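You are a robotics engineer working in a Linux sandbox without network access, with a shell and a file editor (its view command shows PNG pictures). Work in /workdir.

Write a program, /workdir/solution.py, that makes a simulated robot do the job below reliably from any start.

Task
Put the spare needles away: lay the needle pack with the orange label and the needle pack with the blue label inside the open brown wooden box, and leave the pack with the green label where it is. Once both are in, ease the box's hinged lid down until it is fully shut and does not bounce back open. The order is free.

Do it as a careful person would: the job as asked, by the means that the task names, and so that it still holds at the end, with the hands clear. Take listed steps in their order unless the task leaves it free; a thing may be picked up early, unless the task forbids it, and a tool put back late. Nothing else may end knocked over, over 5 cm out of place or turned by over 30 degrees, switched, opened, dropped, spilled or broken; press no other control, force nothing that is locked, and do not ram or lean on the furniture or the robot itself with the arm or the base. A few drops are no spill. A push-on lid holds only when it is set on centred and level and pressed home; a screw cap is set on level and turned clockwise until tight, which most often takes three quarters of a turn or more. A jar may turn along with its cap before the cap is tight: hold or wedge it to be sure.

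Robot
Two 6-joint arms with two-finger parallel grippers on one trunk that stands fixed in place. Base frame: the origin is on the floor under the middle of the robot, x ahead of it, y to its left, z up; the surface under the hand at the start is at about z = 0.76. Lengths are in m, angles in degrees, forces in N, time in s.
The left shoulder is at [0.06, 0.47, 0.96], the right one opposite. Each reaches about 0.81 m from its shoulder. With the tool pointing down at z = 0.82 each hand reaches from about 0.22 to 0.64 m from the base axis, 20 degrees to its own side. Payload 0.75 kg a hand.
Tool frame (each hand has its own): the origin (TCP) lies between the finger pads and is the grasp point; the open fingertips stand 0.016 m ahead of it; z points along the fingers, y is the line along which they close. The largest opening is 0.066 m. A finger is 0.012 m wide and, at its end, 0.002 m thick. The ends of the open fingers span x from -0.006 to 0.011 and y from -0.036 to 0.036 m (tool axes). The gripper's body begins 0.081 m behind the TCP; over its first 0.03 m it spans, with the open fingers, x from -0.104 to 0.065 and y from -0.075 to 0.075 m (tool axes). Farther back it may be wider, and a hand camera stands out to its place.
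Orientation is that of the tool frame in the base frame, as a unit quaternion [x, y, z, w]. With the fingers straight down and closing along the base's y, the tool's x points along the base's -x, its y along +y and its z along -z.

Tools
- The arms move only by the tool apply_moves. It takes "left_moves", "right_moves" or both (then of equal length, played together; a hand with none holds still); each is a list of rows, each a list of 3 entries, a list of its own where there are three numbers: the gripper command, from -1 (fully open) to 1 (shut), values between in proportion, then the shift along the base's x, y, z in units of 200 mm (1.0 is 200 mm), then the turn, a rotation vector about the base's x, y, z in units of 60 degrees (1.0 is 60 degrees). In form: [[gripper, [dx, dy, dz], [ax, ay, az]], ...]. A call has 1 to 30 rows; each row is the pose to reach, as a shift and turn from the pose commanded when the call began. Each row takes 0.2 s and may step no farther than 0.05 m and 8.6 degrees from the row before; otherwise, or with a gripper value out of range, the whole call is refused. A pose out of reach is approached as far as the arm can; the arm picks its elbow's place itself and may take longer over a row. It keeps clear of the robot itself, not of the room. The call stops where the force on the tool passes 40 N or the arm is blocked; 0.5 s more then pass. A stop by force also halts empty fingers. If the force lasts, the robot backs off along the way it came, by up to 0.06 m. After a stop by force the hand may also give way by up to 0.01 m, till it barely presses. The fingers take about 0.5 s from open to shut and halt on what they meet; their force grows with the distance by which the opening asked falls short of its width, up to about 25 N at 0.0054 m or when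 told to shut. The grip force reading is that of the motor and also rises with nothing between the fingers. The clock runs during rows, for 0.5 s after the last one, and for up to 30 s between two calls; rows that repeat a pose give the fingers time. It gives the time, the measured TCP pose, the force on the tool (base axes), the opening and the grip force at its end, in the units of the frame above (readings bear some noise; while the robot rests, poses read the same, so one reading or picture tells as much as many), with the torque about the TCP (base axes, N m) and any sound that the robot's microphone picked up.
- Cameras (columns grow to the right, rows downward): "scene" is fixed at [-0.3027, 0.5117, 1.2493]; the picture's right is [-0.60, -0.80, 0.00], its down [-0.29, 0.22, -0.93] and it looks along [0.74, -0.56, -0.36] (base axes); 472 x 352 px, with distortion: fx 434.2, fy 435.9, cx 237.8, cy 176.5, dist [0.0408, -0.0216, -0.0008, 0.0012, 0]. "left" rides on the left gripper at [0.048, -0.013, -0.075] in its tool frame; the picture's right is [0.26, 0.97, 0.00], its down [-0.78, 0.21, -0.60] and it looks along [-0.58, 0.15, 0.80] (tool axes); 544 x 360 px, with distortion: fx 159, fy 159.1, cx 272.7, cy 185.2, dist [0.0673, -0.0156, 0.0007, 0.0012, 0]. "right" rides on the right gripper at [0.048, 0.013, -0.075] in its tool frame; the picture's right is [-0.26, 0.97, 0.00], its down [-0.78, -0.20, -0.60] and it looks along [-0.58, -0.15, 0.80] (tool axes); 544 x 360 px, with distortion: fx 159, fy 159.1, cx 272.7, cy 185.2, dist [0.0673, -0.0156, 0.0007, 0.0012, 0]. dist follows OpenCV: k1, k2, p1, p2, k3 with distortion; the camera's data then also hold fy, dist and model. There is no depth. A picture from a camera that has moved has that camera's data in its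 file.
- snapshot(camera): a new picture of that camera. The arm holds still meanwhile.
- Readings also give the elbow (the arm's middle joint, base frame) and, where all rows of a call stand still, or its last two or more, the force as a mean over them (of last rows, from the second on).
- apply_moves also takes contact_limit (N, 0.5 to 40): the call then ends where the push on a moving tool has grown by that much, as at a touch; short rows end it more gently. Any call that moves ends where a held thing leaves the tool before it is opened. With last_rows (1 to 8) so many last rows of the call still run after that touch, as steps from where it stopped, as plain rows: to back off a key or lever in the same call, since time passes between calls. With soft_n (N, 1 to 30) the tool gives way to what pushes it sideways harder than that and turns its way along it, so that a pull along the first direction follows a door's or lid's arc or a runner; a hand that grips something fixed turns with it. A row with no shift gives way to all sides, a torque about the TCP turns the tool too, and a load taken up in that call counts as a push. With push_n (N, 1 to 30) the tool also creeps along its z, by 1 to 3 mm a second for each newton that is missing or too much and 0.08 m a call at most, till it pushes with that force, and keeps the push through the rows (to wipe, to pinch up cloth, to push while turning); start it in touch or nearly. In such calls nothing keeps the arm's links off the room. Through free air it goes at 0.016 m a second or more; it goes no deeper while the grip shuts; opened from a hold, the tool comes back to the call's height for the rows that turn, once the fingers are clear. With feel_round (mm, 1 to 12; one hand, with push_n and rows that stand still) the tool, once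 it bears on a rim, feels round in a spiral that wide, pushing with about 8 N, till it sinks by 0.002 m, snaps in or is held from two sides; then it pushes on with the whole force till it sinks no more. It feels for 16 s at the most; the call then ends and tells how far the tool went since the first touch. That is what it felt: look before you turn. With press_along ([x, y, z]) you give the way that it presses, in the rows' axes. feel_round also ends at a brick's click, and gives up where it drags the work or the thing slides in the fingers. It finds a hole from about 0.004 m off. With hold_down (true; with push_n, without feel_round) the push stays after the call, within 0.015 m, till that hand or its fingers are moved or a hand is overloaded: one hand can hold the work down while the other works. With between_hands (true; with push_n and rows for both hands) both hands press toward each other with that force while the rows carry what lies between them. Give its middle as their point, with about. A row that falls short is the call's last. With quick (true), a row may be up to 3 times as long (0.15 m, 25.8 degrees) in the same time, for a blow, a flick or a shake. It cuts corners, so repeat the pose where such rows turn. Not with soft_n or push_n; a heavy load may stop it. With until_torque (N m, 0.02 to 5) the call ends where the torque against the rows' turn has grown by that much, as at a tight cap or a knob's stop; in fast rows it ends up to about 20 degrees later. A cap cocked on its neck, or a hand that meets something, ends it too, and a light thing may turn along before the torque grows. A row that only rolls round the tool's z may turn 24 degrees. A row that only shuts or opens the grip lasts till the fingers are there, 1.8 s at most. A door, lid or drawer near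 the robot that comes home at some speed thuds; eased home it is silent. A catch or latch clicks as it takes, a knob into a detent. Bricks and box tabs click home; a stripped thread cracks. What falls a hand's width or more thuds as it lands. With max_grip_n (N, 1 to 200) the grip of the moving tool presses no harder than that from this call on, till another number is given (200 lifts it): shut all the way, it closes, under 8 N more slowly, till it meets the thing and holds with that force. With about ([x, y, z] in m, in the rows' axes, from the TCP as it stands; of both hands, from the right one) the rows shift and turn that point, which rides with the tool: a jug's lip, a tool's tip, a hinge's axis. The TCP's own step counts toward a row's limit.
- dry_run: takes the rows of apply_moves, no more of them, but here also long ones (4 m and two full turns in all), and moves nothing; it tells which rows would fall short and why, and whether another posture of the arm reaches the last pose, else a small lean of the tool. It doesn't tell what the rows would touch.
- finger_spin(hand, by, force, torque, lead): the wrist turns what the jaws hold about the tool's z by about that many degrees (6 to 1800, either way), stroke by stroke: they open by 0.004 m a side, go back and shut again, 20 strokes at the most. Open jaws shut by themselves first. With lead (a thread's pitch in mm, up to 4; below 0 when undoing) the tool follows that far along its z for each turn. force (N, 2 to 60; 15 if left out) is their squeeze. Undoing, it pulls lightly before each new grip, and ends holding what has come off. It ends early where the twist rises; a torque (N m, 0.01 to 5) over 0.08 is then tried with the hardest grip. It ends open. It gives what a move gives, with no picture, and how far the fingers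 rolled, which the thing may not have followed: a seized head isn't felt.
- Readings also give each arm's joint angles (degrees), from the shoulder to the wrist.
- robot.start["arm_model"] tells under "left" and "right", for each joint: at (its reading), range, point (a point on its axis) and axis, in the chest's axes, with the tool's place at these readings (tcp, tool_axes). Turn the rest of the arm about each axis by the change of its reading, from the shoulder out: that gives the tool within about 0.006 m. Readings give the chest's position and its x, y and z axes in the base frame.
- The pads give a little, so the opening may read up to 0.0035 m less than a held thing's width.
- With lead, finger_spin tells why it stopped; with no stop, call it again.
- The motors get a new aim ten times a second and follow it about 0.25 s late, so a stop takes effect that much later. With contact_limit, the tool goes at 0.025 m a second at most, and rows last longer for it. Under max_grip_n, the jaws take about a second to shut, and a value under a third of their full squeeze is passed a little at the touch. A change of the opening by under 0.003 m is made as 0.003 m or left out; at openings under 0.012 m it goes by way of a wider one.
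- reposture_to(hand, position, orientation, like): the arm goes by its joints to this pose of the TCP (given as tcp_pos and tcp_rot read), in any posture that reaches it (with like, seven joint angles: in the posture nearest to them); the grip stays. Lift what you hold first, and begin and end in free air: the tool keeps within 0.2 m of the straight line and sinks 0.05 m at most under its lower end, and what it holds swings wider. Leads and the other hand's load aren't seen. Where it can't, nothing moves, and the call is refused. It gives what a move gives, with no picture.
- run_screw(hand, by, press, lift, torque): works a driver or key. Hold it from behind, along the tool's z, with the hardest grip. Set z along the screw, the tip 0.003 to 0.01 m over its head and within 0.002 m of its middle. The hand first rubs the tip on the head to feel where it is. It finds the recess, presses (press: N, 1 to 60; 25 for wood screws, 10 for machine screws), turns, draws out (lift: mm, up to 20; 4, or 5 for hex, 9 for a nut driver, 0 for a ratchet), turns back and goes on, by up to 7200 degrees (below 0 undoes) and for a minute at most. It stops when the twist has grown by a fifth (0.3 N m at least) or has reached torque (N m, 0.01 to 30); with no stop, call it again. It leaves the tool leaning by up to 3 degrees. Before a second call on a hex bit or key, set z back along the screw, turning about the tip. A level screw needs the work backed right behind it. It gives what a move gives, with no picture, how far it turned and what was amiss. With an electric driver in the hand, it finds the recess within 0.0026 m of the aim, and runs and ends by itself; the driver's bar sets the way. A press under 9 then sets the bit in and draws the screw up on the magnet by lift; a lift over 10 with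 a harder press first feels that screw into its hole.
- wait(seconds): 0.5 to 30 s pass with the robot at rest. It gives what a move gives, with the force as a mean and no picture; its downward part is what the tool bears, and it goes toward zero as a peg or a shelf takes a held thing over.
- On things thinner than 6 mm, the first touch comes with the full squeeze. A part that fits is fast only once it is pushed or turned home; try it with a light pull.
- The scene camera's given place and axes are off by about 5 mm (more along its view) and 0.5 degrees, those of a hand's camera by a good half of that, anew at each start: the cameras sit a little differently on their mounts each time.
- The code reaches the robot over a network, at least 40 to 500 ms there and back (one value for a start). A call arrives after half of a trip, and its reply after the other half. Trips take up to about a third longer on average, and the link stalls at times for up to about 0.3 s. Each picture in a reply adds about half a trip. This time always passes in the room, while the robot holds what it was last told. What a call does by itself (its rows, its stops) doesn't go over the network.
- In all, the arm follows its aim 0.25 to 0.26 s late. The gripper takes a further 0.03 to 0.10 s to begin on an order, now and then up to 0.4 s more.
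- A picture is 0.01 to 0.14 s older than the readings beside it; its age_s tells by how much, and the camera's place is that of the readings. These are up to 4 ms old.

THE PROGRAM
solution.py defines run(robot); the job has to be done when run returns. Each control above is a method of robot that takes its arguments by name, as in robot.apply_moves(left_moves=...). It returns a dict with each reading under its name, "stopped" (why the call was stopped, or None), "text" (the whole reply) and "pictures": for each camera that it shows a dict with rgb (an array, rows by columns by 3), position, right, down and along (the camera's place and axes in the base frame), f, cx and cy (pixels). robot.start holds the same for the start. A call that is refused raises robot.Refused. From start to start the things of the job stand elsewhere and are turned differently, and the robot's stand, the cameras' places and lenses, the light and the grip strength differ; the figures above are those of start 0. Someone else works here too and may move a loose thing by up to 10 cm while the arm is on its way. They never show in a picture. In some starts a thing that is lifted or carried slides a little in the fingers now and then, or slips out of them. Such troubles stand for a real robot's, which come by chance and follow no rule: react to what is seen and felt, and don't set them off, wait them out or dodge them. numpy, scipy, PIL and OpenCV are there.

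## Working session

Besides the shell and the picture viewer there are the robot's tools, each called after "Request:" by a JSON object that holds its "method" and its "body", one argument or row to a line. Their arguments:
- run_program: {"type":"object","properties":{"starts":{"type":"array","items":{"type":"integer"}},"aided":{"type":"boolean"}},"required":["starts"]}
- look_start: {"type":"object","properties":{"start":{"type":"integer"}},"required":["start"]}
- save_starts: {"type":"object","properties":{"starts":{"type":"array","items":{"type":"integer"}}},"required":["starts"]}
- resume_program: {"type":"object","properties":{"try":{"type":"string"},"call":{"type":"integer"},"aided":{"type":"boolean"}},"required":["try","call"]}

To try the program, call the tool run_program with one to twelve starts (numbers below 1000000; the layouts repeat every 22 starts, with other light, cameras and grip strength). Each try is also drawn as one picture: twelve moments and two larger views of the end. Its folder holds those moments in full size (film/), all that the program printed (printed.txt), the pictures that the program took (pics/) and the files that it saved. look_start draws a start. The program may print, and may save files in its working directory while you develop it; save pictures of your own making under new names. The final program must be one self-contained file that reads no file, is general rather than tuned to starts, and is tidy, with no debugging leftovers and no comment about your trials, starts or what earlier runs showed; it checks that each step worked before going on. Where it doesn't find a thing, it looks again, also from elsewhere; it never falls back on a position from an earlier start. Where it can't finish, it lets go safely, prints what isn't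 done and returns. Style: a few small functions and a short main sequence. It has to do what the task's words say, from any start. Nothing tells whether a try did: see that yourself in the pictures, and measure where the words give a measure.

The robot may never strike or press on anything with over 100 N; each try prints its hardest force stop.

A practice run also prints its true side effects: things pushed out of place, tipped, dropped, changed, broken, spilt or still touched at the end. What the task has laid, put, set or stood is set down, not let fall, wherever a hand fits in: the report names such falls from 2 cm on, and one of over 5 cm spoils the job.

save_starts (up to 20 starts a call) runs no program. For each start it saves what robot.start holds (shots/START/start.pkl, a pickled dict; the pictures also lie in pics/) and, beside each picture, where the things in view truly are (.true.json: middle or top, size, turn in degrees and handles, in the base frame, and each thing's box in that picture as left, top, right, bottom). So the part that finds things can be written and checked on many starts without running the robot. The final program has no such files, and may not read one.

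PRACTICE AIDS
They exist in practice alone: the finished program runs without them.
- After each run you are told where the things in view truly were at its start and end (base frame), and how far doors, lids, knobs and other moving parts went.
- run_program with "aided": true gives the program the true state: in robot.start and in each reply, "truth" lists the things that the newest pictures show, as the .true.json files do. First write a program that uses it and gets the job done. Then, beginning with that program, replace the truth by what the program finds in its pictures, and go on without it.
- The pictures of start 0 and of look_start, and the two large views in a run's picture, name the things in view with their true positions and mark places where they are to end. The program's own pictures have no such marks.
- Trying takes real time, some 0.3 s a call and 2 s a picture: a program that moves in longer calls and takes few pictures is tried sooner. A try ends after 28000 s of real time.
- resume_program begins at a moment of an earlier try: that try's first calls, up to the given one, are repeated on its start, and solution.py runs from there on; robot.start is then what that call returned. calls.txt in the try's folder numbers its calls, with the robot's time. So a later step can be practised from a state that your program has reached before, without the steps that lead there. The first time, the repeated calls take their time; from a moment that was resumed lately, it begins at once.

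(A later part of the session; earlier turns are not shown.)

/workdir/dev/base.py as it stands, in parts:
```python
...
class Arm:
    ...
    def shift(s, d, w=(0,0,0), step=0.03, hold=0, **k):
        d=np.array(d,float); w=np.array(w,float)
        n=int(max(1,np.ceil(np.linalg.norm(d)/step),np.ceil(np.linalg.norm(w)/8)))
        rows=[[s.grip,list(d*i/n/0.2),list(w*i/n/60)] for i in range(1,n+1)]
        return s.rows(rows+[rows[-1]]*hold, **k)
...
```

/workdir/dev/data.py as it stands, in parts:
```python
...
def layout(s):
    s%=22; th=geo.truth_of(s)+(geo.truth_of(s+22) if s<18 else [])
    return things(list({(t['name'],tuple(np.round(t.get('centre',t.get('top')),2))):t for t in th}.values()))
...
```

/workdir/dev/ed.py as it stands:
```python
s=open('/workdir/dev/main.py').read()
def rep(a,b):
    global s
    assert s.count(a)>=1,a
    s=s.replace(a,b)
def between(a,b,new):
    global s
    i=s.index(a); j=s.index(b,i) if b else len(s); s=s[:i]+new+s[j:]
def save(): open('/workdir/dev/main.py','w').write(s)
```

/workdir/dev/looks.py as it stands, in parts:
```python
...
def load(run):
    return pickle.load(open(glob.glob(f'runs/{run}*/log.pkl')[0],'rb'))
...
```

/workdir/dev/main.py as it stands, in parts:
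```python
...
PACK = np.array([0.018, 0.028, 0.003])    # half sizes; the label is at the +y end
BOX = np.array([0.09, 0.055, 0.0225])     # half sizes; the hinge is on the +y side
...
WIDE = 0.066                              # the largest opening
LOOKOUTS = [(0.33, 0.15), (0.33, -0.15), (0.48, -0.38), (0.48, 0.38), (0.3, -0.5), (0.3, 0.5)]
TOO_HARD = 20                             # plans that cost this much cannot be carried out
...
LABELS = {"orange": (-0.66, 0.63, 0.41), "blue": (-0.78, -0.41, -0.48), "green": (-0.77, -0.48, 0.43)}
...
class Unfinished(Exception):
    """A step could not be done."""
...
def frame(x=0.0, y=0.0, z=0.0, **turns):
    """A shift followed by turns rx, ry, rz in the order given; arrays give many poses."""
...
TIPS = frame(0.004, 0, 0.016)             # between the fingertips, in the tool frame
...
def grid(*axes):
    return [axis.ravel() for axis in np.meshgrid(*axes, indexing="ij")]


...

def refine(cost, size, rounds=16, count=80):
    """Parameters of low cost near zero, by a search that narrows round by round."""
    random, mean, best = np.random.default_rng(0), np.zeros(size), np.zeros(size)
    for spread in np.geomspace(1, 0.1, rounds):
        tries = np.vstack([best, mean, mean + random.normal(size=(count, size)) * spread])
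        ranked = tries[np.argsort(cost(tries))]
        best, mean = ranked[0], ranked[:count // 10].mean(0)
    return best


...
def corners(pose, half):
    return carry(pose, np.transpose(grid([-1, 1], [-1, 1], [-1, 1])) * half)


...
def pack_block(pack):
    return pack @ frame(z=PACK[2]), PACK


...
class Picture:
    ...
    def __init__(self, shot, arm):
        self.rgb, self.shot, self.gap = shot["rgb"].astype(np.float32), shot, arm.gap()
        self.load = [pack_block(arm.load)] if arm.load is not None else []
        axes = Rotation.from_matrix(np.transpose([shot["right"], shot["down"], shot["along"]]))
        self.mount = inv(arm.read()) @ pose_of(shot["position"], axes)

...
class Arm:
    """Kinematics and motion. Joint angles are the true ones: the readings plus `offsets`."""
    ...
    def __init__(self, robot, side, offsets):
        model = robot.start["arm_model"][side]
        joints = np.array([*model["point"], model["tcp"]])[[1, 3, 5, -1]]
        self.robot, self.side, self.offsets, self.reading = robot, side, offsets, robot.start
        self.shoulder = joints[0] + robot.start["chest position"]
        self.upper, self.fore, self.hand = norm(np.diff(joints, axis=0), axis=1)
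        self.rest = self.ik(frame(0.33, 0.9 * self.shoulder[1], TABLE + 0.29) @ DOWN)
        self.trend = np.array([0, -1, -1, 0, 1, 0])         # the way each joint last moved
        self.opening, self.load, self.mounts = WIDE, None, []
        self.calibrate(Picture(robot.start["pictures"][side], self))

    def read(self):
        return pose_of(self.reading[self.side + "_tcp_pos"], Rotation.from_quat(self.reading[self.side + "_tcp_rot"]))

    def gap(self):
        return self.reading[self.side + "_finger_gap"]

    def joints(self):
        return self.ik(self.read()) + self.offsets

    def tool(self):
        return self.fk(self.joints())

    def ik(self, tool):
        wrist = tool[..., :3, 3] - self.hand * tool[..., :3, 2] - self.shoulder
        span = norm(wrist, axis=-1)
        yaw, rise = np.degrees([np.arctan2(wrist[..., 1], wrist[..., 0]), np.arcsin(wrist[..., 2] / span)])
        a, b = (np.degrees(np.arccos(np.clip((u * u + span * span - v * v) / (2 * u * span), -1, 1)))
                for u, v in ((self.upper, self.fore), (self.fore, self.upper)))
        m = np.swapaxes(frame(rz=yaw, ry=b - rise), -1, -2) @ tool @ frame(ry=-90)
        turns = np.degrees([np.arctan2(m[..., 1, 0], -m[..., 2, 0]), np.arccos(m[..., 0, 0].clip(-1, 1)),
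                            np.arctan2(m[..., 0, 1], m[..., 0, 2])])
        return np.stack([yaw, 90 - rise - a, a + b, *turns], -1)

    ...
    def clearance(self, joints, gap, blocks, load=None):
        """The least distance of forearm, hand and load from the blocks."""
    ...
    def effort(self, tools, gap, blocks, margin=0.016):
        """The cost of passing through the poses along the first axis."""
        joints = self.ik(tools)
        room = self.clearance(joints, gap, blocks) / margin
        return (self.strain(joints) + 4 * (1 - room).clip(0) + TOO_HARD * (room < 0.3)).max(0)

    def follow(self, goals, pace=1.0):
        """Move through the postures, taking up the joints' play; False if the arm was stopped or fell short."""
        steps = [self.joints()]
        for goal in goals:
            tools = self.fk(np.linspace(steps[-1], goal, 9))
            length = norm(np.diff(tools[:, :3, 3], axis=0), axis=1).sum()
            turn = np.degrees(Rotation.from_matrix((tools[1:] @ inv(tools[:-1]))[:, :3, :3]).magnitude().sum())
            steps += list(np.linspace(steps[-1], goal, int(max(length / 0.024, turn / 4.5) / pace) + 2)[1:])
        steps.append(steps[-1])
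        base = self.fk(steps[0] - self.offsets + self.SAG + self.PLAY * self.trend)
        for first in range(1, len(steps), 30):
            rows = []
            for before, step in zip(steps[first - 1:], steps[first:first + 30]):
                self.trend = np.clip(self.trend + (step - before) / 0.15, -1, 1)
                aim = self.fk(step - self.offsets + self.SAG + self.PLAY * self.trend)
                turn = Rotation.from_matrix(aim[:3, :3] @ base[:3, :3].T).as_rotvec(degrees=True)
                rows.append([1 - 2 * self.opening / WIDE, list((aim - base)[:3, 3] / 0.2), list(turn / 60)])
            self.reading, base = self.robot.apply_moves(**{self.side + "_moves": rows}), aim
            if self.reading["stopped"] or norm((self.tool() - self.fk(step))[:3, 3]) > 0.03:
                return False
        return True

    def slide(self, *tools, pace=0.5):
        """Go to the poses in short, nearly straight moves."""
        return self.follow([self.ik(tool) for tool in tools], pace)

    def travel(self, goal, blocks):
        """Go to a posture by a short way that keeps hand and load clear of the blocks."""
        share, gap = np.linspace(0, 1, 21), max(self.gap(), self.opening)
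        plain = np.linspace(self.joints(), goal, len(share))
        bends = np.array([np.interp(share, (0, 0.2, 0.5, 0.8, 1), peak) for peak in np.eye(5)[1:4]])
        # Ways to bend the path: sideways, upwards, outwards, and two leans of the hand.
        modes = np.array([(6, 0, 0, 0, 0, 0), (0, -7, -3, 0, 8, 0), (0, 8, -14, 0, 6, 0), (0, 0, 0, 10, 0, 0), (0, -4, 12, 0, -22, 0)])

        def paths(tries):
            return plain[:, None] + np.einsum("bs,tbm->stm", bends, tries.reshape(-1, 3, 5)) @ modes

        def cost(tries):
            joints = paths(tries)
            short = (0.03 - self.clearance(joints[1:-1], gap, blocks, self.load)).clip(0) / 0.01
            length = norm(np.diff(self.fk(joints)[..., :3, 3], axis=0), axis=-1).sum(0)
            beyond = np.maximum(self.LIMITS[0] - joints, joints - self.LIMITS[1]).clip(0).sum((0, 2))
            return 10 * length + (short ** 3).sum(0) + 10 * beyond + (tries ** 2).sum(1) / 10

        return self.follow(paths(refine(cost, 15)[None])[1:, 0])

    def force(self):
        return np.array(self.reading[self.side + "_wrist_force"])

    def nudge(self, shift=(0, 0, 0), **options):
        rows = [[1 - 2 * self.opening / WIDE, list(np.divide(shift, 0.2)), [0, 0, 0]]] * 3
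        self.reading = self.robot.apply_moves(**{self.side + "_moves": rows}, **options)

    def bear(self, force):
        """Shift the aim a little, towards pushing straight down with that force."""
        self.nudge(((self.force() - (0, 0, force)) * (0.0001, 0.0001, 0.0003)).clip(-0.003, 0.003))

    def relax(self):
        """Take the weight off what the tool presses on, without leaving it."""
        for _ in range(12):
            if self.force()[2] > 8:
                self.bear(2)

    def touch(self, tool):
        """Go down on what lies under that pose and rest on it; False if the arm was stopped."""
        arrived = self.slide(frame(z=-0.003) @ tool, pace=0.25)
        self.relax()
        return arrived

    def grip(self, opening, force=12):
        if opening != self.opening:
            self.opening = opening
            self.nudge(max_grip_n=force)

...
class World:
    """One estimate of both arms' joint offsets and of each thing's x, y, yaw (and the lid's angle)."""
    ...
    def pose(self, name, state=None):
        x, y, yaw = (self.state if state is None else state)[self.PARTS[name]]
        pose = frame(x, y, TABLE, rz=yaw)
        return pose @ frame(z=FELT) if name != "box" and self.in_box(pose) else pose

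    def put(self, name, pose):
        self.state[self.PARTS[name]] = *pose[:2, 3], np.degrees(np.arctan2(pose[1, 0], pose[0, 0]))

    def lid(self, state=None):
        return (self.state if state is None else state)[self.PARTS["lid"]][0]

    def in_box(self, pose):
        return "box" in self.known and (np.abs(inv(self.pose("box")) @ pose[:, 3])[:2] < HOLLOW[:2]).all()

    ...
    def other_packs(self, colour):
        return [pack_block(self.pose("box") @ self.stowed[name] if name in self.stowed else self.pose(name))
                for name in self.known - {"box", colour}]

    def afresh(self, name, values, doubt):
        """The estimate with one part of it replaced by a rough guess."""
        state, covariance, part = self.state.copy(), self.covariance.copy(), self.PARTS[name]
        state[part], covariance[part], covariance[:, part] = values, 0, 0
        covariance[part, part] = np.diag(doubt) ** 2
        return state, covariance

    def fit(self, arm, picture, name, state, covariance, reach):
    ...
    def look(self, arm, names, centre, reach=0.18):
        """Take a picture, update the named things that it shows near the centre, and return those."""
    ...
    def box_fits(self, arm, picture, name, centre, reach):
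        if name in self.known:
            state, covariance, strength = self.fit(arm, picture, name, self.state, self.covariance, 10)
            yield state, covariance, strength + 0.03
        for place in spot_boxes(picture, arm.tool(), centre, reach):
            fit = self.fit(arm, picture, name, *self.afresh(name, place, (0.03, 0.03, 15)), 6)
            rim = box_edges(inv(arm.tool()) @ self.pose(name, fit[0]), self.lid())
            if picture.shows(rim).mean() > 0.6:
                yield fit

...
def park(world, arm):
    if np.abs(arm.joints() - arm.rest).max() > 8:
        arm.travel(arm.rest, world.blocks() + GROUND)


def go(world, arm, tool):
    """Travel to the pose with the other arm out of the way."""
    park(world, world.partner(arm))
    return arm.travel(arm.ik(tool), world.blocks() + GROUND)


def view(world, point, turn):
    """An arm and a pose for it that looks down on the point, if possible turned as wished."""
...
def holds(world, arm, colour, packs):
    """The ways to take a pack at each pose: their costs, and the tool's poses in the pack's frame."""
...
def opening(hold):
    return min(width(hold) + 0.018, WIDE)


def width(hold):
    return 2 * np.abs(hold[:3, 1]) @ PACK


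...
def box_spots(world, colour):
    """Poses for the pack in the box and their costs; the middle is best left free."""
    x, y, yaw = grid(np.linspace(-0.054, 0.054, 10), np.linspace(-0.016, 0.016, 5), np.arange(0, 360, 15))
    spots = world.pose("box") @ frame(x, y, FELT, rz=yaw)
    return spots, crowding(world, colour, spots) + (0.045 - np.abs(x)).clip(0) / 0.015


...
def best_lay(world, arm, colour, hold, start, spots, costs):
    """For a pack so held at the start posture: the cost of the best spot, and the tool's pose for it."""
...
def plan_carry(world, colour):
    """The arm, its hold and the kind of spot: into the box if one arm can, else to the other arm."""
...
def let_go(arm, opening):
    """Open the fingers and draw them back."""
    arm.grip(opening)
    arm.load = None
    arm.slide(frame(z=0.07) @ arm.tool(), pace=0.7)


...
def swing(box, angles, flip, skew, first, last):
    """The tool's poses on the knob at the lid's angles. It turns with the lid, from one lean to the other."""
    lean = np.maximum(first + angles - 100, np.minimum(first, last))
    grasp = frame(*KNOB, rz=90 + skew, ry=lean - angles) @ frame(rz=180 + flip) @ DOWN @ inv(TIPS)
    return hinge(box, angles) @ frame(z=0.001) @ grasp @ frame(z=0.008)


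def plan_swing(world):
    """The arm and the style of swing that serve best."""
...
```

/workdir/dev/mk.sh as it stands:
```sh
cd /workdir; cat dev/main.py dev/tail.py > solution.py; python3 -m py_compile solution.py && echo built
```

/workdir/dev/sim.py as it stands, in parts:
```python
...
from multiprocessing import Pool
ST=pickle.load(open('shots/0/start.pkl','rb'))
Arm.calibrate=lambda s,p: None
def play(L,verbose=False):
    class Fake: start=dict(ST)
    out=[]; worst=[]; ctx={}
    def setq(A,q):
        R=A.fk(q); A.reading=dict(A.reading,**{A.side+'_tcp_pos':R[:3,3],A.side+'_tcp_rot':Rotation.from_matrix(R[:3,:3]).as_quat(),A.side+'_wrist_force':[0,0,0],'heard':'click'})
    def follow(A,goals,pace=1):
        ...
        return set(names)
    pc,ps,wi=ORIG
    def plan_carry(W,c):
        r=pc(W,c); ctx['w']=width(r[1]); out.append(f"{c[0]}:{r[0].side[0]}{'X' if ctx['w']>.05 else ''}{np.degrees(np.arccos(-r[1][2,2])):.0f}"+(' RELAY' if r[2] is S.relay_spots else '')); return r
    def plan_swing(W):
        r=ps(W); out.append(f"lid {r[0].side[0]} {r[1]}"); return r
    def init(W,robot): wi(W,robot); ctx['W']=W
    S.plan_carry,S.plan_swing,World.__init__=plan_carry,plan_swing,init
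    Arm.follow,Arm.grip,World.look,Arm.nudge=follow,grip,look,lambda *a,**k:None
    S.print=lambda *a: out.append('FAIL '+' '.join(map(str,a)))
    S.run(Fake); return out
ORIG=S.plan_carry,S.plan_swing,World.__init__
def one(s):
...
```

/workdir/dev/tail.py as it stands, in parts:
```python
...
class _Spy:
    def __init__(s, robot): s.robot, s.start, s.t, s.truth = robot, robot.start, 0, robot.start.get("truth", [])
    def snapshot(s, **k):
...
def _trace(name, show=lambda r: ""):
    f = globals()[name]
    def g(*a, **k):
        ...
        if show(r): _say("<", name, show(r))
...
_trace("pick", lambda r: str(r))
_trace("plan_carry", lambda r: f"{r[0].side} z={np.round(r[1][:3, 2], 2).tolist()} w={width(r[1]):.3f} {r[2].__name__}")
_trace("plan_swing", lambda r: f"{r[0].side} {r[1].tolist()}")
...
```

```bash
cd /workdir; sed -n '/^# -* getting about/,$p' dev/main.py
```

```text
# ---------------------------------------------------------------- getting about and finding things

def park(world, arm):
    if np.abs(arm.joints() - arm.rest).max() > 8:
        arm.travel(arm.rest, world.blocks() + GROUND)


def go(world, arm, tool):
    """Travel to the pose with the other arm out of the way."""
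    park(world, world.partner(arm))
    return arm.travel(arm.ik(tool), world.blocks() + GROUND)


def view(world, point, turn):
    """An arm and a pose for it that looks down on the point, if possible turned as wished."""
    yaw, pitch, roll = grid(np.arange(-90, 91, 15), np.arange(-50, 31, 10), np.arange(-30, 31, 15))
    aims = frame(*point, TABLE, rz=yaw, ry=pitch, rx=roll)
    tools = aims @ DOWN @ frame(0.035, 0, -0.25 / aims[:, 2, 2])
    wish = np.hypot(pitch, roll) / 15 + np.abs(yaw - turn) / 45
    costs = [arm.effort(tools[None], WIDE, world.blocks(), margin=0.04) + wish + norm(point - arm.tool()[:2, 3])
             for arm in world.arms]
    side, best = np.unravel_index(np.argmin(costs), np.shape(costs))
    return world.arms[side], tools[best]


def find(world, name):
    """Look for a thing where it was last known to be, and then all over the table."""
    places = [(world.pose(name)[:2, 3], turn) for turn in (0, 60, -60) if name in world.known]
    for point, turn in places + [(point, turn) for turn in (0, 45, -45) for point in LOOKOUTS]:
        arm, tool = view(world, point, turn)
        arm.grip(WIDE)
        go(world, arm, tool)
        if name in world.look(arm, ["box", *LABELS], point, 0.35):
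            return
    raise Unfinished(f"{name} could not be found")


def moved(before, after, half):
    return norm(corners(before, half) - corners(after, half), axis=1).max() > 0.02


# ---------------------------------------------------------------- the packs

def holds(world, arm, colour, packs):
    """The ways to take a pack at each pose: their costs, and the tool's poses in the pack's frame."""
    costs, ways, lean = [], [], np.arange(-40, 41, 10)
    for turn, extra in ((90, 0), (-90, 0), (0, 2), (180, 2)):
        ways.append(frame(rz=turn, ry=lean) @ DOWN @ inv(TIPS))
        tools = np.stack([packs[..., None, :, :] @ ways[-1] @ frame(z=-back) for back in (0, 0.035, 0.09)])
        costs.append(arm.effort(tools, opening(ways[-1][0]), world.blocks() + world.other_packs(colour), 0.012)
                     + np.abs(lean) / 30 + extra)
    return np.concatenate(costs, -1), np.concatenate(ways)


def opening(hold):
    return min(width(hold) + 0.018, WIDE)


def width(hold):
    return 2 * np.abs(hold[:3, 1]) @ PACK


def crowding(world, colour, spots):
    """The cost of the spots' nearness to the box's walls and to other packs."""
    points = carry(spots, np.transpose(grid([-1, 0, 1], [-1, 0, 1], [1])) * PACK)
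    room = distance(points, world.blocks() + world.other_packs(colour)).min(-1)
    return (0.018 - room).clip(0) / 0.003 + TOO_HARD * (room < 0.006)


def box_spots(world, colour):
    """Poses for the pack in the box and their costs; the middle is best left free."""
    x, y, yaw = grid(np.linspace(-0.054, 0.054, 10), np.linspace(-0.016, 0.016, 5), np.arange(0, 360, 15))
    spots = world.pose("box") @ frame(x, y, FELT, rz=yaw)
    return spots, crowding(world, colour, spots) + (0.045 - np.abs(x)).clip(0) / 0.015


def relay_spots(world, colour):
    """Poses on the table between the known things, costed by how well the pack goes on from there."""
    things = np.vstack([corners(world.pose(name), BOX if name == "box" else PACK)[:, :2] for name in world.known])
    random = np.random.default_rng(0)
    places = random.uniform(things.min(0), things.max(0), (1500, 2))
    spots = frame(*places.T, TABLE, rz=random.uniform(0, 180, len(places)))[Delaunay(things).find_simplex(places) >= 0]
    spots = spots[distance(spots[:, :3, 3], [(world.pose("box"), BOX)]) > 0.035]
    costs = np.full(len(spots), np.inf)
    for taker in world.arms:
        laying = best_lay(world, taker, colour, frame(rz=90) @ DOWN @ inv(TIPS), taker.rest, *box_spots(world, colour))[0]
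        if laying < TOO_HARD:
            costs = np.minimum(costs, laying + holds(world, taker, colour, spots)[0].min(-1))
    costs += crowding(world, colour, spots) + norm((spots - world.pose(colour))[:, :2, 3], axis=1) / 0.1
    return np.vstack([spots, spots @ frame(rz=180)]), np.tile(costs, 2)


def best_lay(world, arm, colour, hold, start, spots, costs):
    """For a pack so held at the start posture: the cost of the best spot, and the tool's pose for it."""
    index, tilt = grid(np.argsort(costs)[:300], np.arange(-30, 31, 10))
    lift = (PACK[0] + PACK[1] - width(hold) / 2) * np.sin(np.radians(np.abs(tilt)))
    tools = spots[index] @ frame(z=lift) @ hold @ TIPS @ frame(ry=tilt) @ inv(TIPS)
    blocks = world.blocks() + world.other_packs(colour)
    costs = (costs[index] + np.abs(tilt) / 15 + norm(arm.ik(tools) - start, axis=1) / 100
             + arm.effort(frame(z=[[0], [0.035], [0.07]]) @ tools, width(hold) + 0.01, blocks))
    return costs.min(), tools[costs.argmin()]


def plan_carry(world, colour):
    """The arm, its hold and the kind of spot: into the box if one arm can, else to the other arm."""
    pack = world.pose(colour)
    options = [(cost, arm, hold) for arm in world.arms for cost, hold in zip(*holds(world, arm, colour, pack))]
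    for kind in (box_spots, relay_spots):
        least, plan, spots = TOO_HARD, None, kind(world, colour)
        for cost, arm, hold in sorted(options, key=lambda option: option[0])[:12]:
            if cost < least - 1:
                cost += best_lay(world, arm, colour, hold, arm.ik(pack @ hold), *spots)[0]
                if cost < least:
                    least, plan = cost, (arm, hold, kind)
        if plan:
            return plan
    raise Unfinished(f"{colour} cannot be brought to the box from where it lies")


def let_go(arm, opening):
    """Open the fingers and draw them back."""
    arm.grip(opening)
    arm.load = None
    arm.slide(frame(z=0.07) @ arm.tool(), pace=0.7)


def pick(world, arm, colour, hold):
    """Close the fingers on the pack; False if it has been moved or is not between them."""
    planned = world.pose(colour)
    arm.grip(opening(hold))
    go(world, arm, planned @ hold @ frame(z=-0.09))
    for back in (0.035, 0.012):
        if colour not in world.look(arm, ["box", colour], planned[:2, 3]) or moved(planned, world.pose(colour), PACK):
            return False
        arm.slide(world.pose(colour) @ hold @ frame(z=-back))
    arm.touch(world.pose(colour) @ hold)
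    arm.grip(0)
    return abs(arm.gap() - width(hold)) < 0.004


def lay(world, arm, colour, hold, kind):
    """Lift the pack and set it down on the best spot of that kind; False if it is lost on the way."""
    arm.load = inv(hold)
    if not arm.slide(frame(z=0.04) @ arm.tool()):
        return False
    for height in (0.06, 0.09, 0.12, 0.06):
        box = world.pose("box")
        cost, tool = best_lay(world, arm, colour, hold, arm.joints(), *kind(world, colour))
        if not go(world, arm, frame(z=height) @ tool):
            return False
        if kind is relay_spots or world.look(arm, ["box"], tool[:2, 3]) and not moved(box, world.pose("box"), BOX):
            break
    tool = world.pose("box") @ inv(box) @ tool
    return (arm.slide(frame(z=0.055) @ tool, frame(z=0.015) @ tool) and arm.touch(tool)
            and abs(arm.gap() - width(hold)) < 0.004)


def stow(world, colour):
    """Bring the pack into the box, until it has been set down there and is seen to lie there."""
    laid = False
    for _ in range(8):
        find(world, colour)
        if laid and world.in_box(world.pose(colour)):
            world.stowed[colour] = inv(world.pose("box")) @ world.pose(colour)
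            return
        arm, hold, kind = plan_carry(world, colour)
        if pick(world, arm, colour, hold):
            laid = lay(world, arm, colour, hold, kind)
            world.put(colour, arm.tool() @ arm.load)
            if not laid:
                world.dropped.add(colour)
        let_go(arm, min(width(hold) + 0.01, WIDE))
    raise Unfinished(f"{colour} did not stay in the fingers")


# ---------------------------------------------------------------- the lid

def swing(box, angles, flip, skew, first, last):
    """The tool's poses on the knob at the lid's angles. It turns with the lid, from one lean to the other."""
    lean = np.maximum(first + angles - 100, np.minimum(first, last))
    grasp = frame(*KNOB, rz=90 + skew, ry=lean - angles) @ frame(rz=180 + flip) @ DOWN @ inv(TIPS)
    return hinge(box, angles) @ frame(z=0.001) @ grasp @ frame(z=0.008)


def plan_swing(world):
    """The arm and the style of swing that serve best."""
    styles = flip, skew, first, last = grid([0, 180], np.arange(-45, 46, 15), np.arange(10, 61, 5), np.arange(-40, 41, 10))
    box, angles = world.pose("box"), np.linspace(world.lid(), 0, 6)
    stages = [(swing(box, angle, *styles)[None], box_blocks(box, angle)[:5]) for angle in angles]
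    stages.append((stages[0][0] @ frame(z=-0.06), world.blocks()))
    wish = np.abs(skew) / 20 + np.abs(first - 40) / 25 + np.abs(last) / 30 + (40 - first + last).clip(0) / 15 + flip / 180
    costs = [wish + np.max([arm.effort(tools, 0.036, blocks, 0.006) for tools, blocks in stages], 0) for arm in world.arms]
    side, best = np.unravel_index(np.argmin(costs), np.shape(costs))
    if costs[side][best] >= TOO_HARD:
        raise Unfinished("no arm can follow the lid's knob")
    return world.arms[side], np.transpose(styles)[best]


def press_home(arm):
    """Push down harder and harder; True once the catch has clicked."""
    for _ in range(20):
        if "click" in arm.reading.get("heard", ""):
            return True
        arm.bear(36)
    return False


def shut_lid(world):
    find(world, "box")
    arm, style = plan_swing(world)
    arm.grip(0.036)
    go(world, arm, swing(world.pose("box"), world.lid(), *style) @ frame(z=-0.07))
    for back in (0.03, 0):
        world.look(arm, ["box"], world.pose("box")[:2, 3])
        arm.slide(swing(world.pose("box"), world.lid(), *style) @ frame(z=-back), pace=0.35)
    arm.grip(0, force=3)
    tools = swing(world.pose("box"), np.r_[np.arange(world.lid(), 14, -4), np.arange(12, -0.1, -1.5)], *style)
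    for _ in range(5):
        reached = norm((tools - arm.tool())[:, :3, 3], axis=1).argmin()
        if arm.gap() < 0.008 or arm.slide(*tools[reached:]):
            break
    press_home(arm)
    arm.relax()
    world.state[world.PARTS["lid"]] = 0
    let_go(arm, 0.036)


def run(robot):
    world = World(robot)
    try:
        find(world, "box")
        find(world, "box")
        for colour in ("orange", "blue"):
            stow(world, colour)
        shut_lid(world)
    except Unfinished as problem:
        print("Not done:", problem)
    for arm in world.arms:
        park(world, arm)
```

```bash
cd /workdir; cat > dev/t5.py <<'EOF'
import pickle, numpy as np, data
from main import *
np.set_printoptions(precision=1,suppress=True,linewidth=200)
ST=pickle.load(open('shots/0/start.pkl','rb')); Arm.calibrate=lambda s,p: None
class Fake: start=ST
for s in (5,4,14):
    W=World(Fake)
    for n,v in data.layout(s).items(): W.state[W.PARTS[n]]=v; W.known.add(n)
    for c in ('orange','blue'):
      for k in range(2):
        arm,hold,kind=plan_carry(W,c); cost,tool=best_lay(W,arm,c,hold,arm.ik(W.pose(c)@hold),*kind(W,c)); W.put(c,tool@inv(hold))
        if kind is box_spots: W.stowed[c]=inv(W.pose('box'))@W.pose(c); break
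        print(s,c,'relay to',W.state[W.PARTS[c]]*(100,100,1))
        for A in W.arms:
            cs,ways=holds(W,A,c,W.pose(c)); sp=box_spots(W,c)
            print('  ',A.side,[(int(i//9),int(i%9*10-40),round(float(cs[i]),1),round(float(best_lay(W,A,c,ways[i],A.ik(W.pose(c)@ways[i]),*sp)[0]),1)) for i in np.argsort(cs)[:14] if cs[i]<20])
        break
EOF
OMP_NUM_THREADS=1 OPENBLAS_NUM_THREADS=1 python3 dev/t5.py
```

```text
5 blue relay to [ 65.  -25.9 -23.7]
   left []
   right [(0, -20, 1.5, 27.7), (1, 20, 2.5, 28.6), (2, -30, 3.0, 27.5), (3, 30, 3.0, 27.5), (3, 20, 3.1, 27.6), (2, -20, 3.3, 27.7), (2, -40, 3.3, 27.9), (3, 40, 3.3, 28.0)]
4 blue relay to [ 33.7  13.9 129.9]
   left [(0, 0, 0.0, 31.7), (1, 0, 0.0, 31.8), (0, 10, 0.3, 30.2), (0, -10, 0.3, 31.4), (1, -10, 0.3, 31.5), (1, 10, 0.3, 30.3), (0, 20, 0.7, 30.7), (0, -20, 0.7, 31.0), (1, 20, 0.7, 30.3), (1, -20, 0.7, 31.1), (0, -30, 1.0, 30.7), (0, 30, 1.0, 31.9), (1, -30, 1.0, 30.7), (1, 30, 1.0, 31.3)]
   right [(1, -40, 1.3, 5.0), (0, 40, 1.4, 5.4), (0, 30, 1.6, 4.9), (1, -30, 1.9, 4.3)]
14 blue relay to [ 46.2   8.5 -30.4]
   left [(0, 0, 0.0, 28.5), (1, 0, 0.0, 28.6), (0, 10, 0.3, 28.5), (0, -10, 0.3, 29.7), (1, -10, 0.3, 28.2), (1, 10, 0.6, 30.0), (1, -20, 0.7, 28.4), (0, 20, 0.7, 28.7), (1, -30, 1.0, 28.3), (0, 30, 1.0, 28.4), (0, 40, 1.3, 28.6), (1, -40, 1.3, 28.6), (2, 0, 2.0, 29.5), (2, -10, 2.3, 29.0)]
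   right [(0, -30, 2.2, 4.1)]
```

```bash
cd /workdir; cp dev/main.py dev/main_v2.py; python3 - <<'EOF'
import sys; sys.path.insert(0,'dev')
from ed import *
# ---- arm
rep('''        span = norm(wrist, axis=-1)
        yaw, rise = np.degrees([np.arctan2(wrist[..., 1], wrist[..., 0]), np.arcsin(wrist[..., 2] / span)])
''','''        span = norm(wrist, axis=-1)
        yaw, rise = np.degrees([np.arctan2(wrist[..., 1], wrist[..., 0]), np.arcsin(wrist[..., 2] / span)])
        span = np.minimum(span, 0.99 * (self.upper + self.fore))
''')
rep("self.opening, self.load, self.mounts = WIDE, None, []","self.opening, self.load, self.mounts, self.heard = WIDE, None, [], \"\"")
rep('''    def follow(self, goals''','''    def send(self, moves, **options):
        rows = [[1 - 2 * self.opening / WIDE, list(shift / 0.2), list(turn / 60)] for shift, turn in moves]
        self.reading = self.robot.apply_moves(**{self.side + "_moves": rows}, **options)
        self.heard += self.reading.get("heard") or ""

    def follow(self, goals''')
rep('''            rows = []
            for before''','''            moves = []
            for before''')
rep('''                turn = Rotation.from_matrix(aim[:3, :3] @ base[:3, :3].T).as_rotvec(degrees=True)
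                rows.append([1 - 2 * self.opening / WIDE, list((aim - base)[:3, 3] / 0.2), list(turn / 60)])
            self.reading, base = self.robot.apply_moves(**{self.side + "_moves": rows}), aim
''','''                moves.append(((aim - base)[:3, 3], Rotation.from_matrix((aim @ inv(base))[:3, :3]).as_rotvec(degrees=True)))
            self.send(moves)
            base = aim
''')
between("    def nudge(self","    def bear(","")
rep("self.nudge(((self.force() - (0, 0, force)) * (0.0001, 0.0001, 0.0003)).clip(-0.003, 0.003))","shift = (self.force() - (0, 0, force)) * (0.0001, 0.0001, 0.0003)\n        self.send([(shift.clip(-0.003, 0.003), np.zeros(3))] * 3)")
rep("self.nudge(max_grip_n=force)","self.send(np.zeros((3, 2, 3)), max_grip_n=force)")
rep("def refine(cost, size, rounds=16, count=80):","def refine(cost, size, rounds=20, count=100):")
rep("    for spread in np.geomspace(1, 0.1, rounds):\n","    for spread in np.geomspace(1, 0.1, rounds):\n")
rep('''        return self.follow(paths(refine(cost, 15)[None])[1:, 0])''','''        if self.clearance(plain, gap, blocks, self.load).min() > 0.03:
            return self.follow([goal])
        return self.follow(paths(refine(cost, 15)[None])[1:, 0])''')
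# ---- world
rep('''        if name in self.known:
            state, covariance, strength = self.fit(arm, picture, name, self.state, self.covariance, 10)
            yield state, covariance, strength + 0.03
''','''        if name in self.known:
            state, covariance, strength = self.fit(arm, picture, name, self.state, self.covariance, 10)
            yield state, covariance, strength + 0.03
            if strength < 0.6:
                yield self.fit(arm, picture, name, *self.afresh("lid", 100 * (self.lid() < 50), [1]), 10)
''')
between("def find(world, name):","def moved(",'''def survey(world, point, turn=0):
    """Look down on a point of the table, and tell which things are seen."""
    arm, tool = view(world, point, turn)
    arm.grip(WIDE)
    go(world, arm, tool)
    return world.look(arm, ["box", *LABELS], point, 0.35)


def find(world, name):
    """Look for a thing where it was last known to be, and then all over the table."""
    places = [(world.pose(name)[:2, 3], turn) for turn in (0, 60, -60) if name in world.known]
    for point, turn in places + [(point, turn) for turn in (0, 45, -45) for point in LOOKOUTS]:
        if name in survey(world, point, turn):
            place = world.pose(name)[:2, 3]
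            if norm(place - point) > 0.07:
                survey(world, place)
            return
    raise Unfinished(f"the {name} pack was not found" if name in LABELS else "the box was not found")


''')
between("def best_lay(","# ---------------------------------------------------------------- the lid",'''def best_lay(world, arm, colour, hold, start, spots, costs):
    """For a pack so held at the start posture: the cost of the best spot, and the tool's pose for it."""
    index, tilt, roll = grid(np.argsort(costs)[:200], np.arange(-30, 31, 10), np.arange(-20, 21, 10))
    pivot = (hold @ TIPS)[:3, :3]
    tipped = frame(ry=tilt, rx=roll)
    tipped[:, :3, :3] = pivot @ tipped[:, :3, :3] @ pivot.T
    lift = -corners(*pack_block(tipped))[..., 2].min(-1)
    tools = spots[index] @ frame(z=lift) @ tipped @ hold
    blocks = world.blocks() + world.other_packs(colour)
    costs = (costs[index] + np.abs(tilt) / 15 + np.abs(roll) / 8 + norm(arm.ik(tools) - start, axis=1) / 100
             + arm.effort(frame(z=[[0], [0.06]]) @ tools, width(hold) + 0.01, blocks))
    return costs.min(), tools[costs.argmin()]


def plan_carry(world, colour):
    """The arm, its hold and the kind of spot: in the box if possible, else where it can be taken better."""
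    pack, options = world.pose(colour), []
    for arm in world.arms:
        costs, ways = holds(world, arm, colour, pack)
        options += [(costs[i], arm, ways[i]) for i in np.argsort(costs)[:5]]
    for kind in (box_spots, relay_spots):
        least, plan, spots = TOO_HARD, None, kind(world, colour)
        for cost, arm, hold in sorted(options, key=lambda option: option[0]):
            if cost < least - 2:
                cost += best_lay(world, arm, colour, hold, arm.ik(pack @ hold), *spots)[0]
                if cost < least:
                    least, plan = cost, (arm, hold, kind)
        if plan:
            return plan


def pick(world, arm, colour, hold):
    """Close the fingers on the pack; False if it has been moved or is not between them."""
    planned = world.pose(colour)
    arm.grip(opening(hold))
    if not go(world, arm, planned @ hold @ frame(z=-0.09)):
        return False
    for back in (0.035, 0.012):
        if colour not in world.look(arm, ["box", colour], planned[:2, 3]) or moved(planned, world.pose(colour), PACK):
            return False
        arm.slide(world.pose(colour) @ hold @ frame(z=-back))
    arm.touch(world.pose(colour) @ hold)
    arm.grip(0)
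    return holding(arm, hold)


def holding(arm, hold):
    return abs(arm.gap() - width(hold)) < 0.004


def set_down(arm, tool):
    return arm.slide(frame(z=0.055) @ tool, frame(z=0.015) @ tool) and arm.touch(tool)


def lay(world, arm, colour, hold, kind):
    """Carry the pack to the best spot of that kind and set it down; False if it did not get there."""
    arm.load, origin = inv(hold), arm.tool()
    arm.slide(frame(z=0.04) @ origin)
    for height in (0.06, 0.09, 0.12, 0.06):
        if not holding(arm, hold):
            return False
        box = world.pose("box")
        tool = best_lay(world, arm, colour, hold, arm.joints(), *kind(world, colour))[1]
        if not go(world, arm, frame(z=height) @ tool):
            continue
        if kind is box_spots:
            if not world.look(arm, ["box"], tool[:2, 3]) or moved(box, world.pose("box"), BOX):
                continue
            tool = world.pose("box") @ inv(box) @ tool
        if set_down(arm, tool):
            return holding(arm, hold)
    if holding(arm, hold) and go(world, arm, frame(z=0.06) @ origin):
        set_down(arm, origin)
    return False


def stow(world, colour):
    """Bring the pack into the box, until it has been set down there and is seen to lie there."""
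    laid = False
    for _ in range(10):
        find(world, colour)
        inside = world.in_box(world.pose(colour))
        plan = None if inside and laid else plan_carry(world, colour)
        if inside and not plan:
            world.stowed[colour] = inv(world.pose("box")) @ world.pose(colour)
            return
        if not plan or world.lid() < 50:
            break
        arm, hold, kind = plan
        if pick(world, arm, colour, hold):
            laid = lay(world, arm, colour, hold, kind)
            world.put(colour, arm.tool() @ arm.load)
            if not laid:
                world.dropped.add(colour)
            let_go(arm, min(width(hold) + 0.01, WIDE), frame(z=0.06) @ arm.tool())
        else:
            let_go(arm, opening(hold), arm.tool() @ frame(z=-0.05))
    raise Unfinished(f"the {colour} pack could not be brought into the box")


''')
rep('''def moved(before''','''def let_go(arm, opening, retreat):
    arm.grip(opening)
    arm.load = None
    arm.slide(retreat, pace=0.7)


def moved(before''')
rep("np.linspace(world.lid(), 0, 6)","np.linspace(world.lid(), 0, 11)")
rep("frame(z=-0.06), world.blocks()))","frame(z=-0.07), world.blocks()))")
between("def press_home(arm):",None,'''def take_knob(world, arm, style):
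    """Pinch the knob lightly, so that it can turn between the fingers; False if it was missed."""
    planned = world.pose("box")
    arm.grip(0.036)
    if not go(world, arm, swing(planned, world.lid(), *style) @ frame(z=-0.07)):
        return False
    for back in (0.03, 0):
        world.look(arm, ["box"], planned[:2, 3])
        if moved(planned, world.pose("box"), BOX):
            return False
        arm.slide(swing(world.pose("box"), world.lid(), *style) @ frame(z=-back), pace=0.35)
    arm.grip(0, force=3)
    return 0.009 < arm.gap() < 0.02


def ease_down(world, arm, style):
    """Lead the knob along its arc, slowly at the end; False if it got away."""
    angles = np.r_[np.arange(100, 14, -4), np.arange(12, -0.1, -1.5)]
    tools = swing(world.pose("box"), angles, *style)
    for _ in range(6):
        reached = norm((tools - arm.tool())[:, :3, 3], axis=1).argmin()
        if arm.gap() < 0.008:
            break
        if arm.slide(*tools[min(reached + 1, len(tools) - 1):]):
            return True
    return False


def press_home(arm):
    """Push down harder and harder, until the catch clicks."""
    for _ in range(20):
        if "click" not in arm.heard and not arm.reading["stopped"]:
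            arm.bear(36)
    arm.relax()


def shut_lid(world):
    """Ease the lid down and press it home, until its catch has been heard and it is seen to stay down."""
    for arm in world.arms:
        arm.heard = ""
    for _ in range(5):
        find(world, "box")
        if world.lid() < 5 and any("click" in arm.heard for arm in world.arms):
            return
        arm, style = plan_swing(world)
        if take_knob(world, arm, style) and ease_down(world, arm, style):
            press_home(arm)
            world.state[world.PARTS["lid"]] = 0
        let_go(arm, 0.036, arm.tool() @ frame(z=-0.06))
        world.covariance[world.PARTS["box"], world.PARTS["box"]] += np.diag([0.01, 0.01, 3]) ** 2
    raise Unfinished("the lid is not known to be fully shut")


def run(robot):
    world = World(robot)
    try:
        find(world, "box")
        stow(world, "orange")
        stow(world, "blue")
        shut_lid(world)
    except (Unfinished, robot.Refused) as problem:
        print("Not done:", problem)
    for arm in world.arms:
        park(world, arm)
''')
# pivot about the level closing axis and the level axis across it
rep('''    pivot = (hold @ TIPS)[:3, :3]
    tipped = frame(ry=tilt, rx=roll)
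    tipped[:, :3, :3] = pivot @ tipped[:, :3, :3] @ pivot.T
''','''    tipped = frame(rx=tilt, ry=roll) if abs(hold[0, 1]) > 0.5 else frame(ry=tilt, rx=roll)
''')
save()
t=open('dev/sim.py').read()
t=t.replace("class Fake: start=dict(ST)","class Fake: start=dict(ST); Refused=KeyError").replace("Arm.follow,Arm.grip,World.look,Arm.nudge=follow,grip,look,lambda *a,**k:None","Arm.follow,Arm.grip,World.look,Arm.send=follow,grip,look,lambda A,*a,**k:setattr(A,'heard','click')").replace("'heard':'click'}","'stopped':None}")
t=t.replace("r=pc(W,c); ctx","r=pc(W,c)\n        if not r: return r\n        ctx")
t=t.replace("    def init(W","    def set_down(A,tool):\n        W=ctx['W']; out.append(f'<{1000*A.clearance(A.ik(tool),A.gap()+.01,W.blocks()):.0f}>'); return SD(A,tool)\n    S.set_down=set_down\n    def init(W").replace("ORIG=S.plan","SD=S.set_down\nORIG=S.plan")
open('dev/sim.py','w').write(t)
t=open('dev/tail.py').read().replace('_trace("plan_carry", lambda r: f"','_trace("take_knob", lambda r: str(r))\n_trace("ease_down", lambda r: str(r))\n_trace("plan_carry", lambda r: r and f"').replace("def __init__(s, robot): s.robot,","def __init__(s, robot): s.Refused = robot.Refused; s.robot,")
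open('dev/tail.py','w').write(t)
EOF
OMP_NUM_THREADS=1 OPENBLAS_NUM_THREADS=1 python3 dev/sim.py
```

```text
0 14s o:lX30 (c26 L40 z22 x32 t58) <16> b:l0 (c17 L15 z10 x34 t49) <6> lid r [  0 -15  55  30]
1 8s o:r0 (c28 L15 z10 x30 t20) <18> b:l10 (c27 L44 z21 x38 t30) <16> lid l [ 0  0 40  0]
2 9s o:l10 (c29 L16 z10 x31 t54) <16> b:l0 (c29 L19 z10 x32 t24) <18> lid l [  0   0  35 -10]
3 11s o:r0 (c28 L20 z11 x37 t64) <12> b:l0 (c23 L51 z21 x31 t31) <11> lid l [ 0  0 50 10]
4 24s o:r0 (c28 L18 z10 x34 t59) <18> b:l0 RELAY (c45 L2 z8 x33 t10) <54> b:r30 (free c14) (c21 L46 z22 x29 t116) <11> lid r [  0 -30  30 -10]
5 12s o:r0 (c17 L43 z21 x45 t27) <6> b:rX30 (c25 L22 z11 x66 t88) <13> lid r [ 0  0 60 20]
6 10s o:r0 (c15 L42 z22 x31 t35) <18> b:l0 (c29 L26 z11 x36 t25) <12> lid r [ 0  0 40  0]
7 13s o:r10 (c27 L42 z21 x30 t148) <16> b:l0 (c30 L25 z10 x32 t104) <18> lid r [  0  15  35 -10]
8 13s o:r0 (c29 L16 z10 x41 t83) <18> b:l0 (c27 L44 z21 x32 t82) <18> lid l [ 0  0 50 10]
9 12s o:r0 (c18 L21 z10 x30 t96) <18> b:l0 (c28 L25 z10 x28 t19) <18> lid l [  0 -15  40   0]
10 10s o:r0 (c28 L28 z10 x31 t6) <18> b:l0 (c28 L29 z11 x35 t69) <18> lid l [ 0  0 40  0]
11 10s o:r0 (c28 L24 z10 x30 t54) <13> b:l10 (c11 L43 z21 x32 t155) <16> lid l [ 0  0 40  0]
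12 11s o:r0 (c28 L21 z10 x39 t11) <18> b:lX0 (c17 L40 z22 x45 t153) <6> lid l [ 0  0 50 20]
13 10s o:r10 (c27 L22 z10 x34 t116) <16> b:l0 (c25 L22 z10 x29 t22) <18> lid l [  0 -15  40   0]
14 22s o:r10 (c25 L27 z11 x26 t90) <16> b:l0 RELAY (c45 L7 z8 x45 t15) <35> b:r30 (free c5) (c28 L19 z11 x41 t117) <11> lid r [ 0  0 40  0]
15 13s o:r10 (c12 L48 z21 x32 t168) <16> b:l0 (c27 L16 z10 x37 t28) <13> lid r [ 0  0 60 20]
16 23s o:r0 RELAY (c32 L12 z8 x32 t1) <20> o:l0 (c22 L41 z22 x31 t36) <18> b:l0 (c20 L19 z10 x25 t78) <14> lid l [180   0  15 -20]
17 13s o:r0 (c17 L22 z12 x33 t56) <5> b:l0 (c17 L21 z10 x37 t40) <6> lid l [ 0  0 40  0]
18 11s o:r10 (c29 L24 z10 x37 t1) <16> b:l0 (c21 L21 z11 x38 t82) <12> lid l [180 -45  25 -10]
19 11s o:r0 (c17 L43 z21 x29 t66) <6> (free c15) b:l10 (c29 L16 z10 x31 t7) <16> lid r [ 0  0 60 20]
20 11s o:r0 (c17 L18 z12 x38 t60) <5> b:l0 (c17 L26 z10 x34 t72) <6> lid l [ 0  0 40  0]
21 11s o:r10 (c16 L20 z9 x24 t12) <16> b:l0 (c29 L16 z10 x37 t28) <12> lid r [ 0 15 40  0]
```

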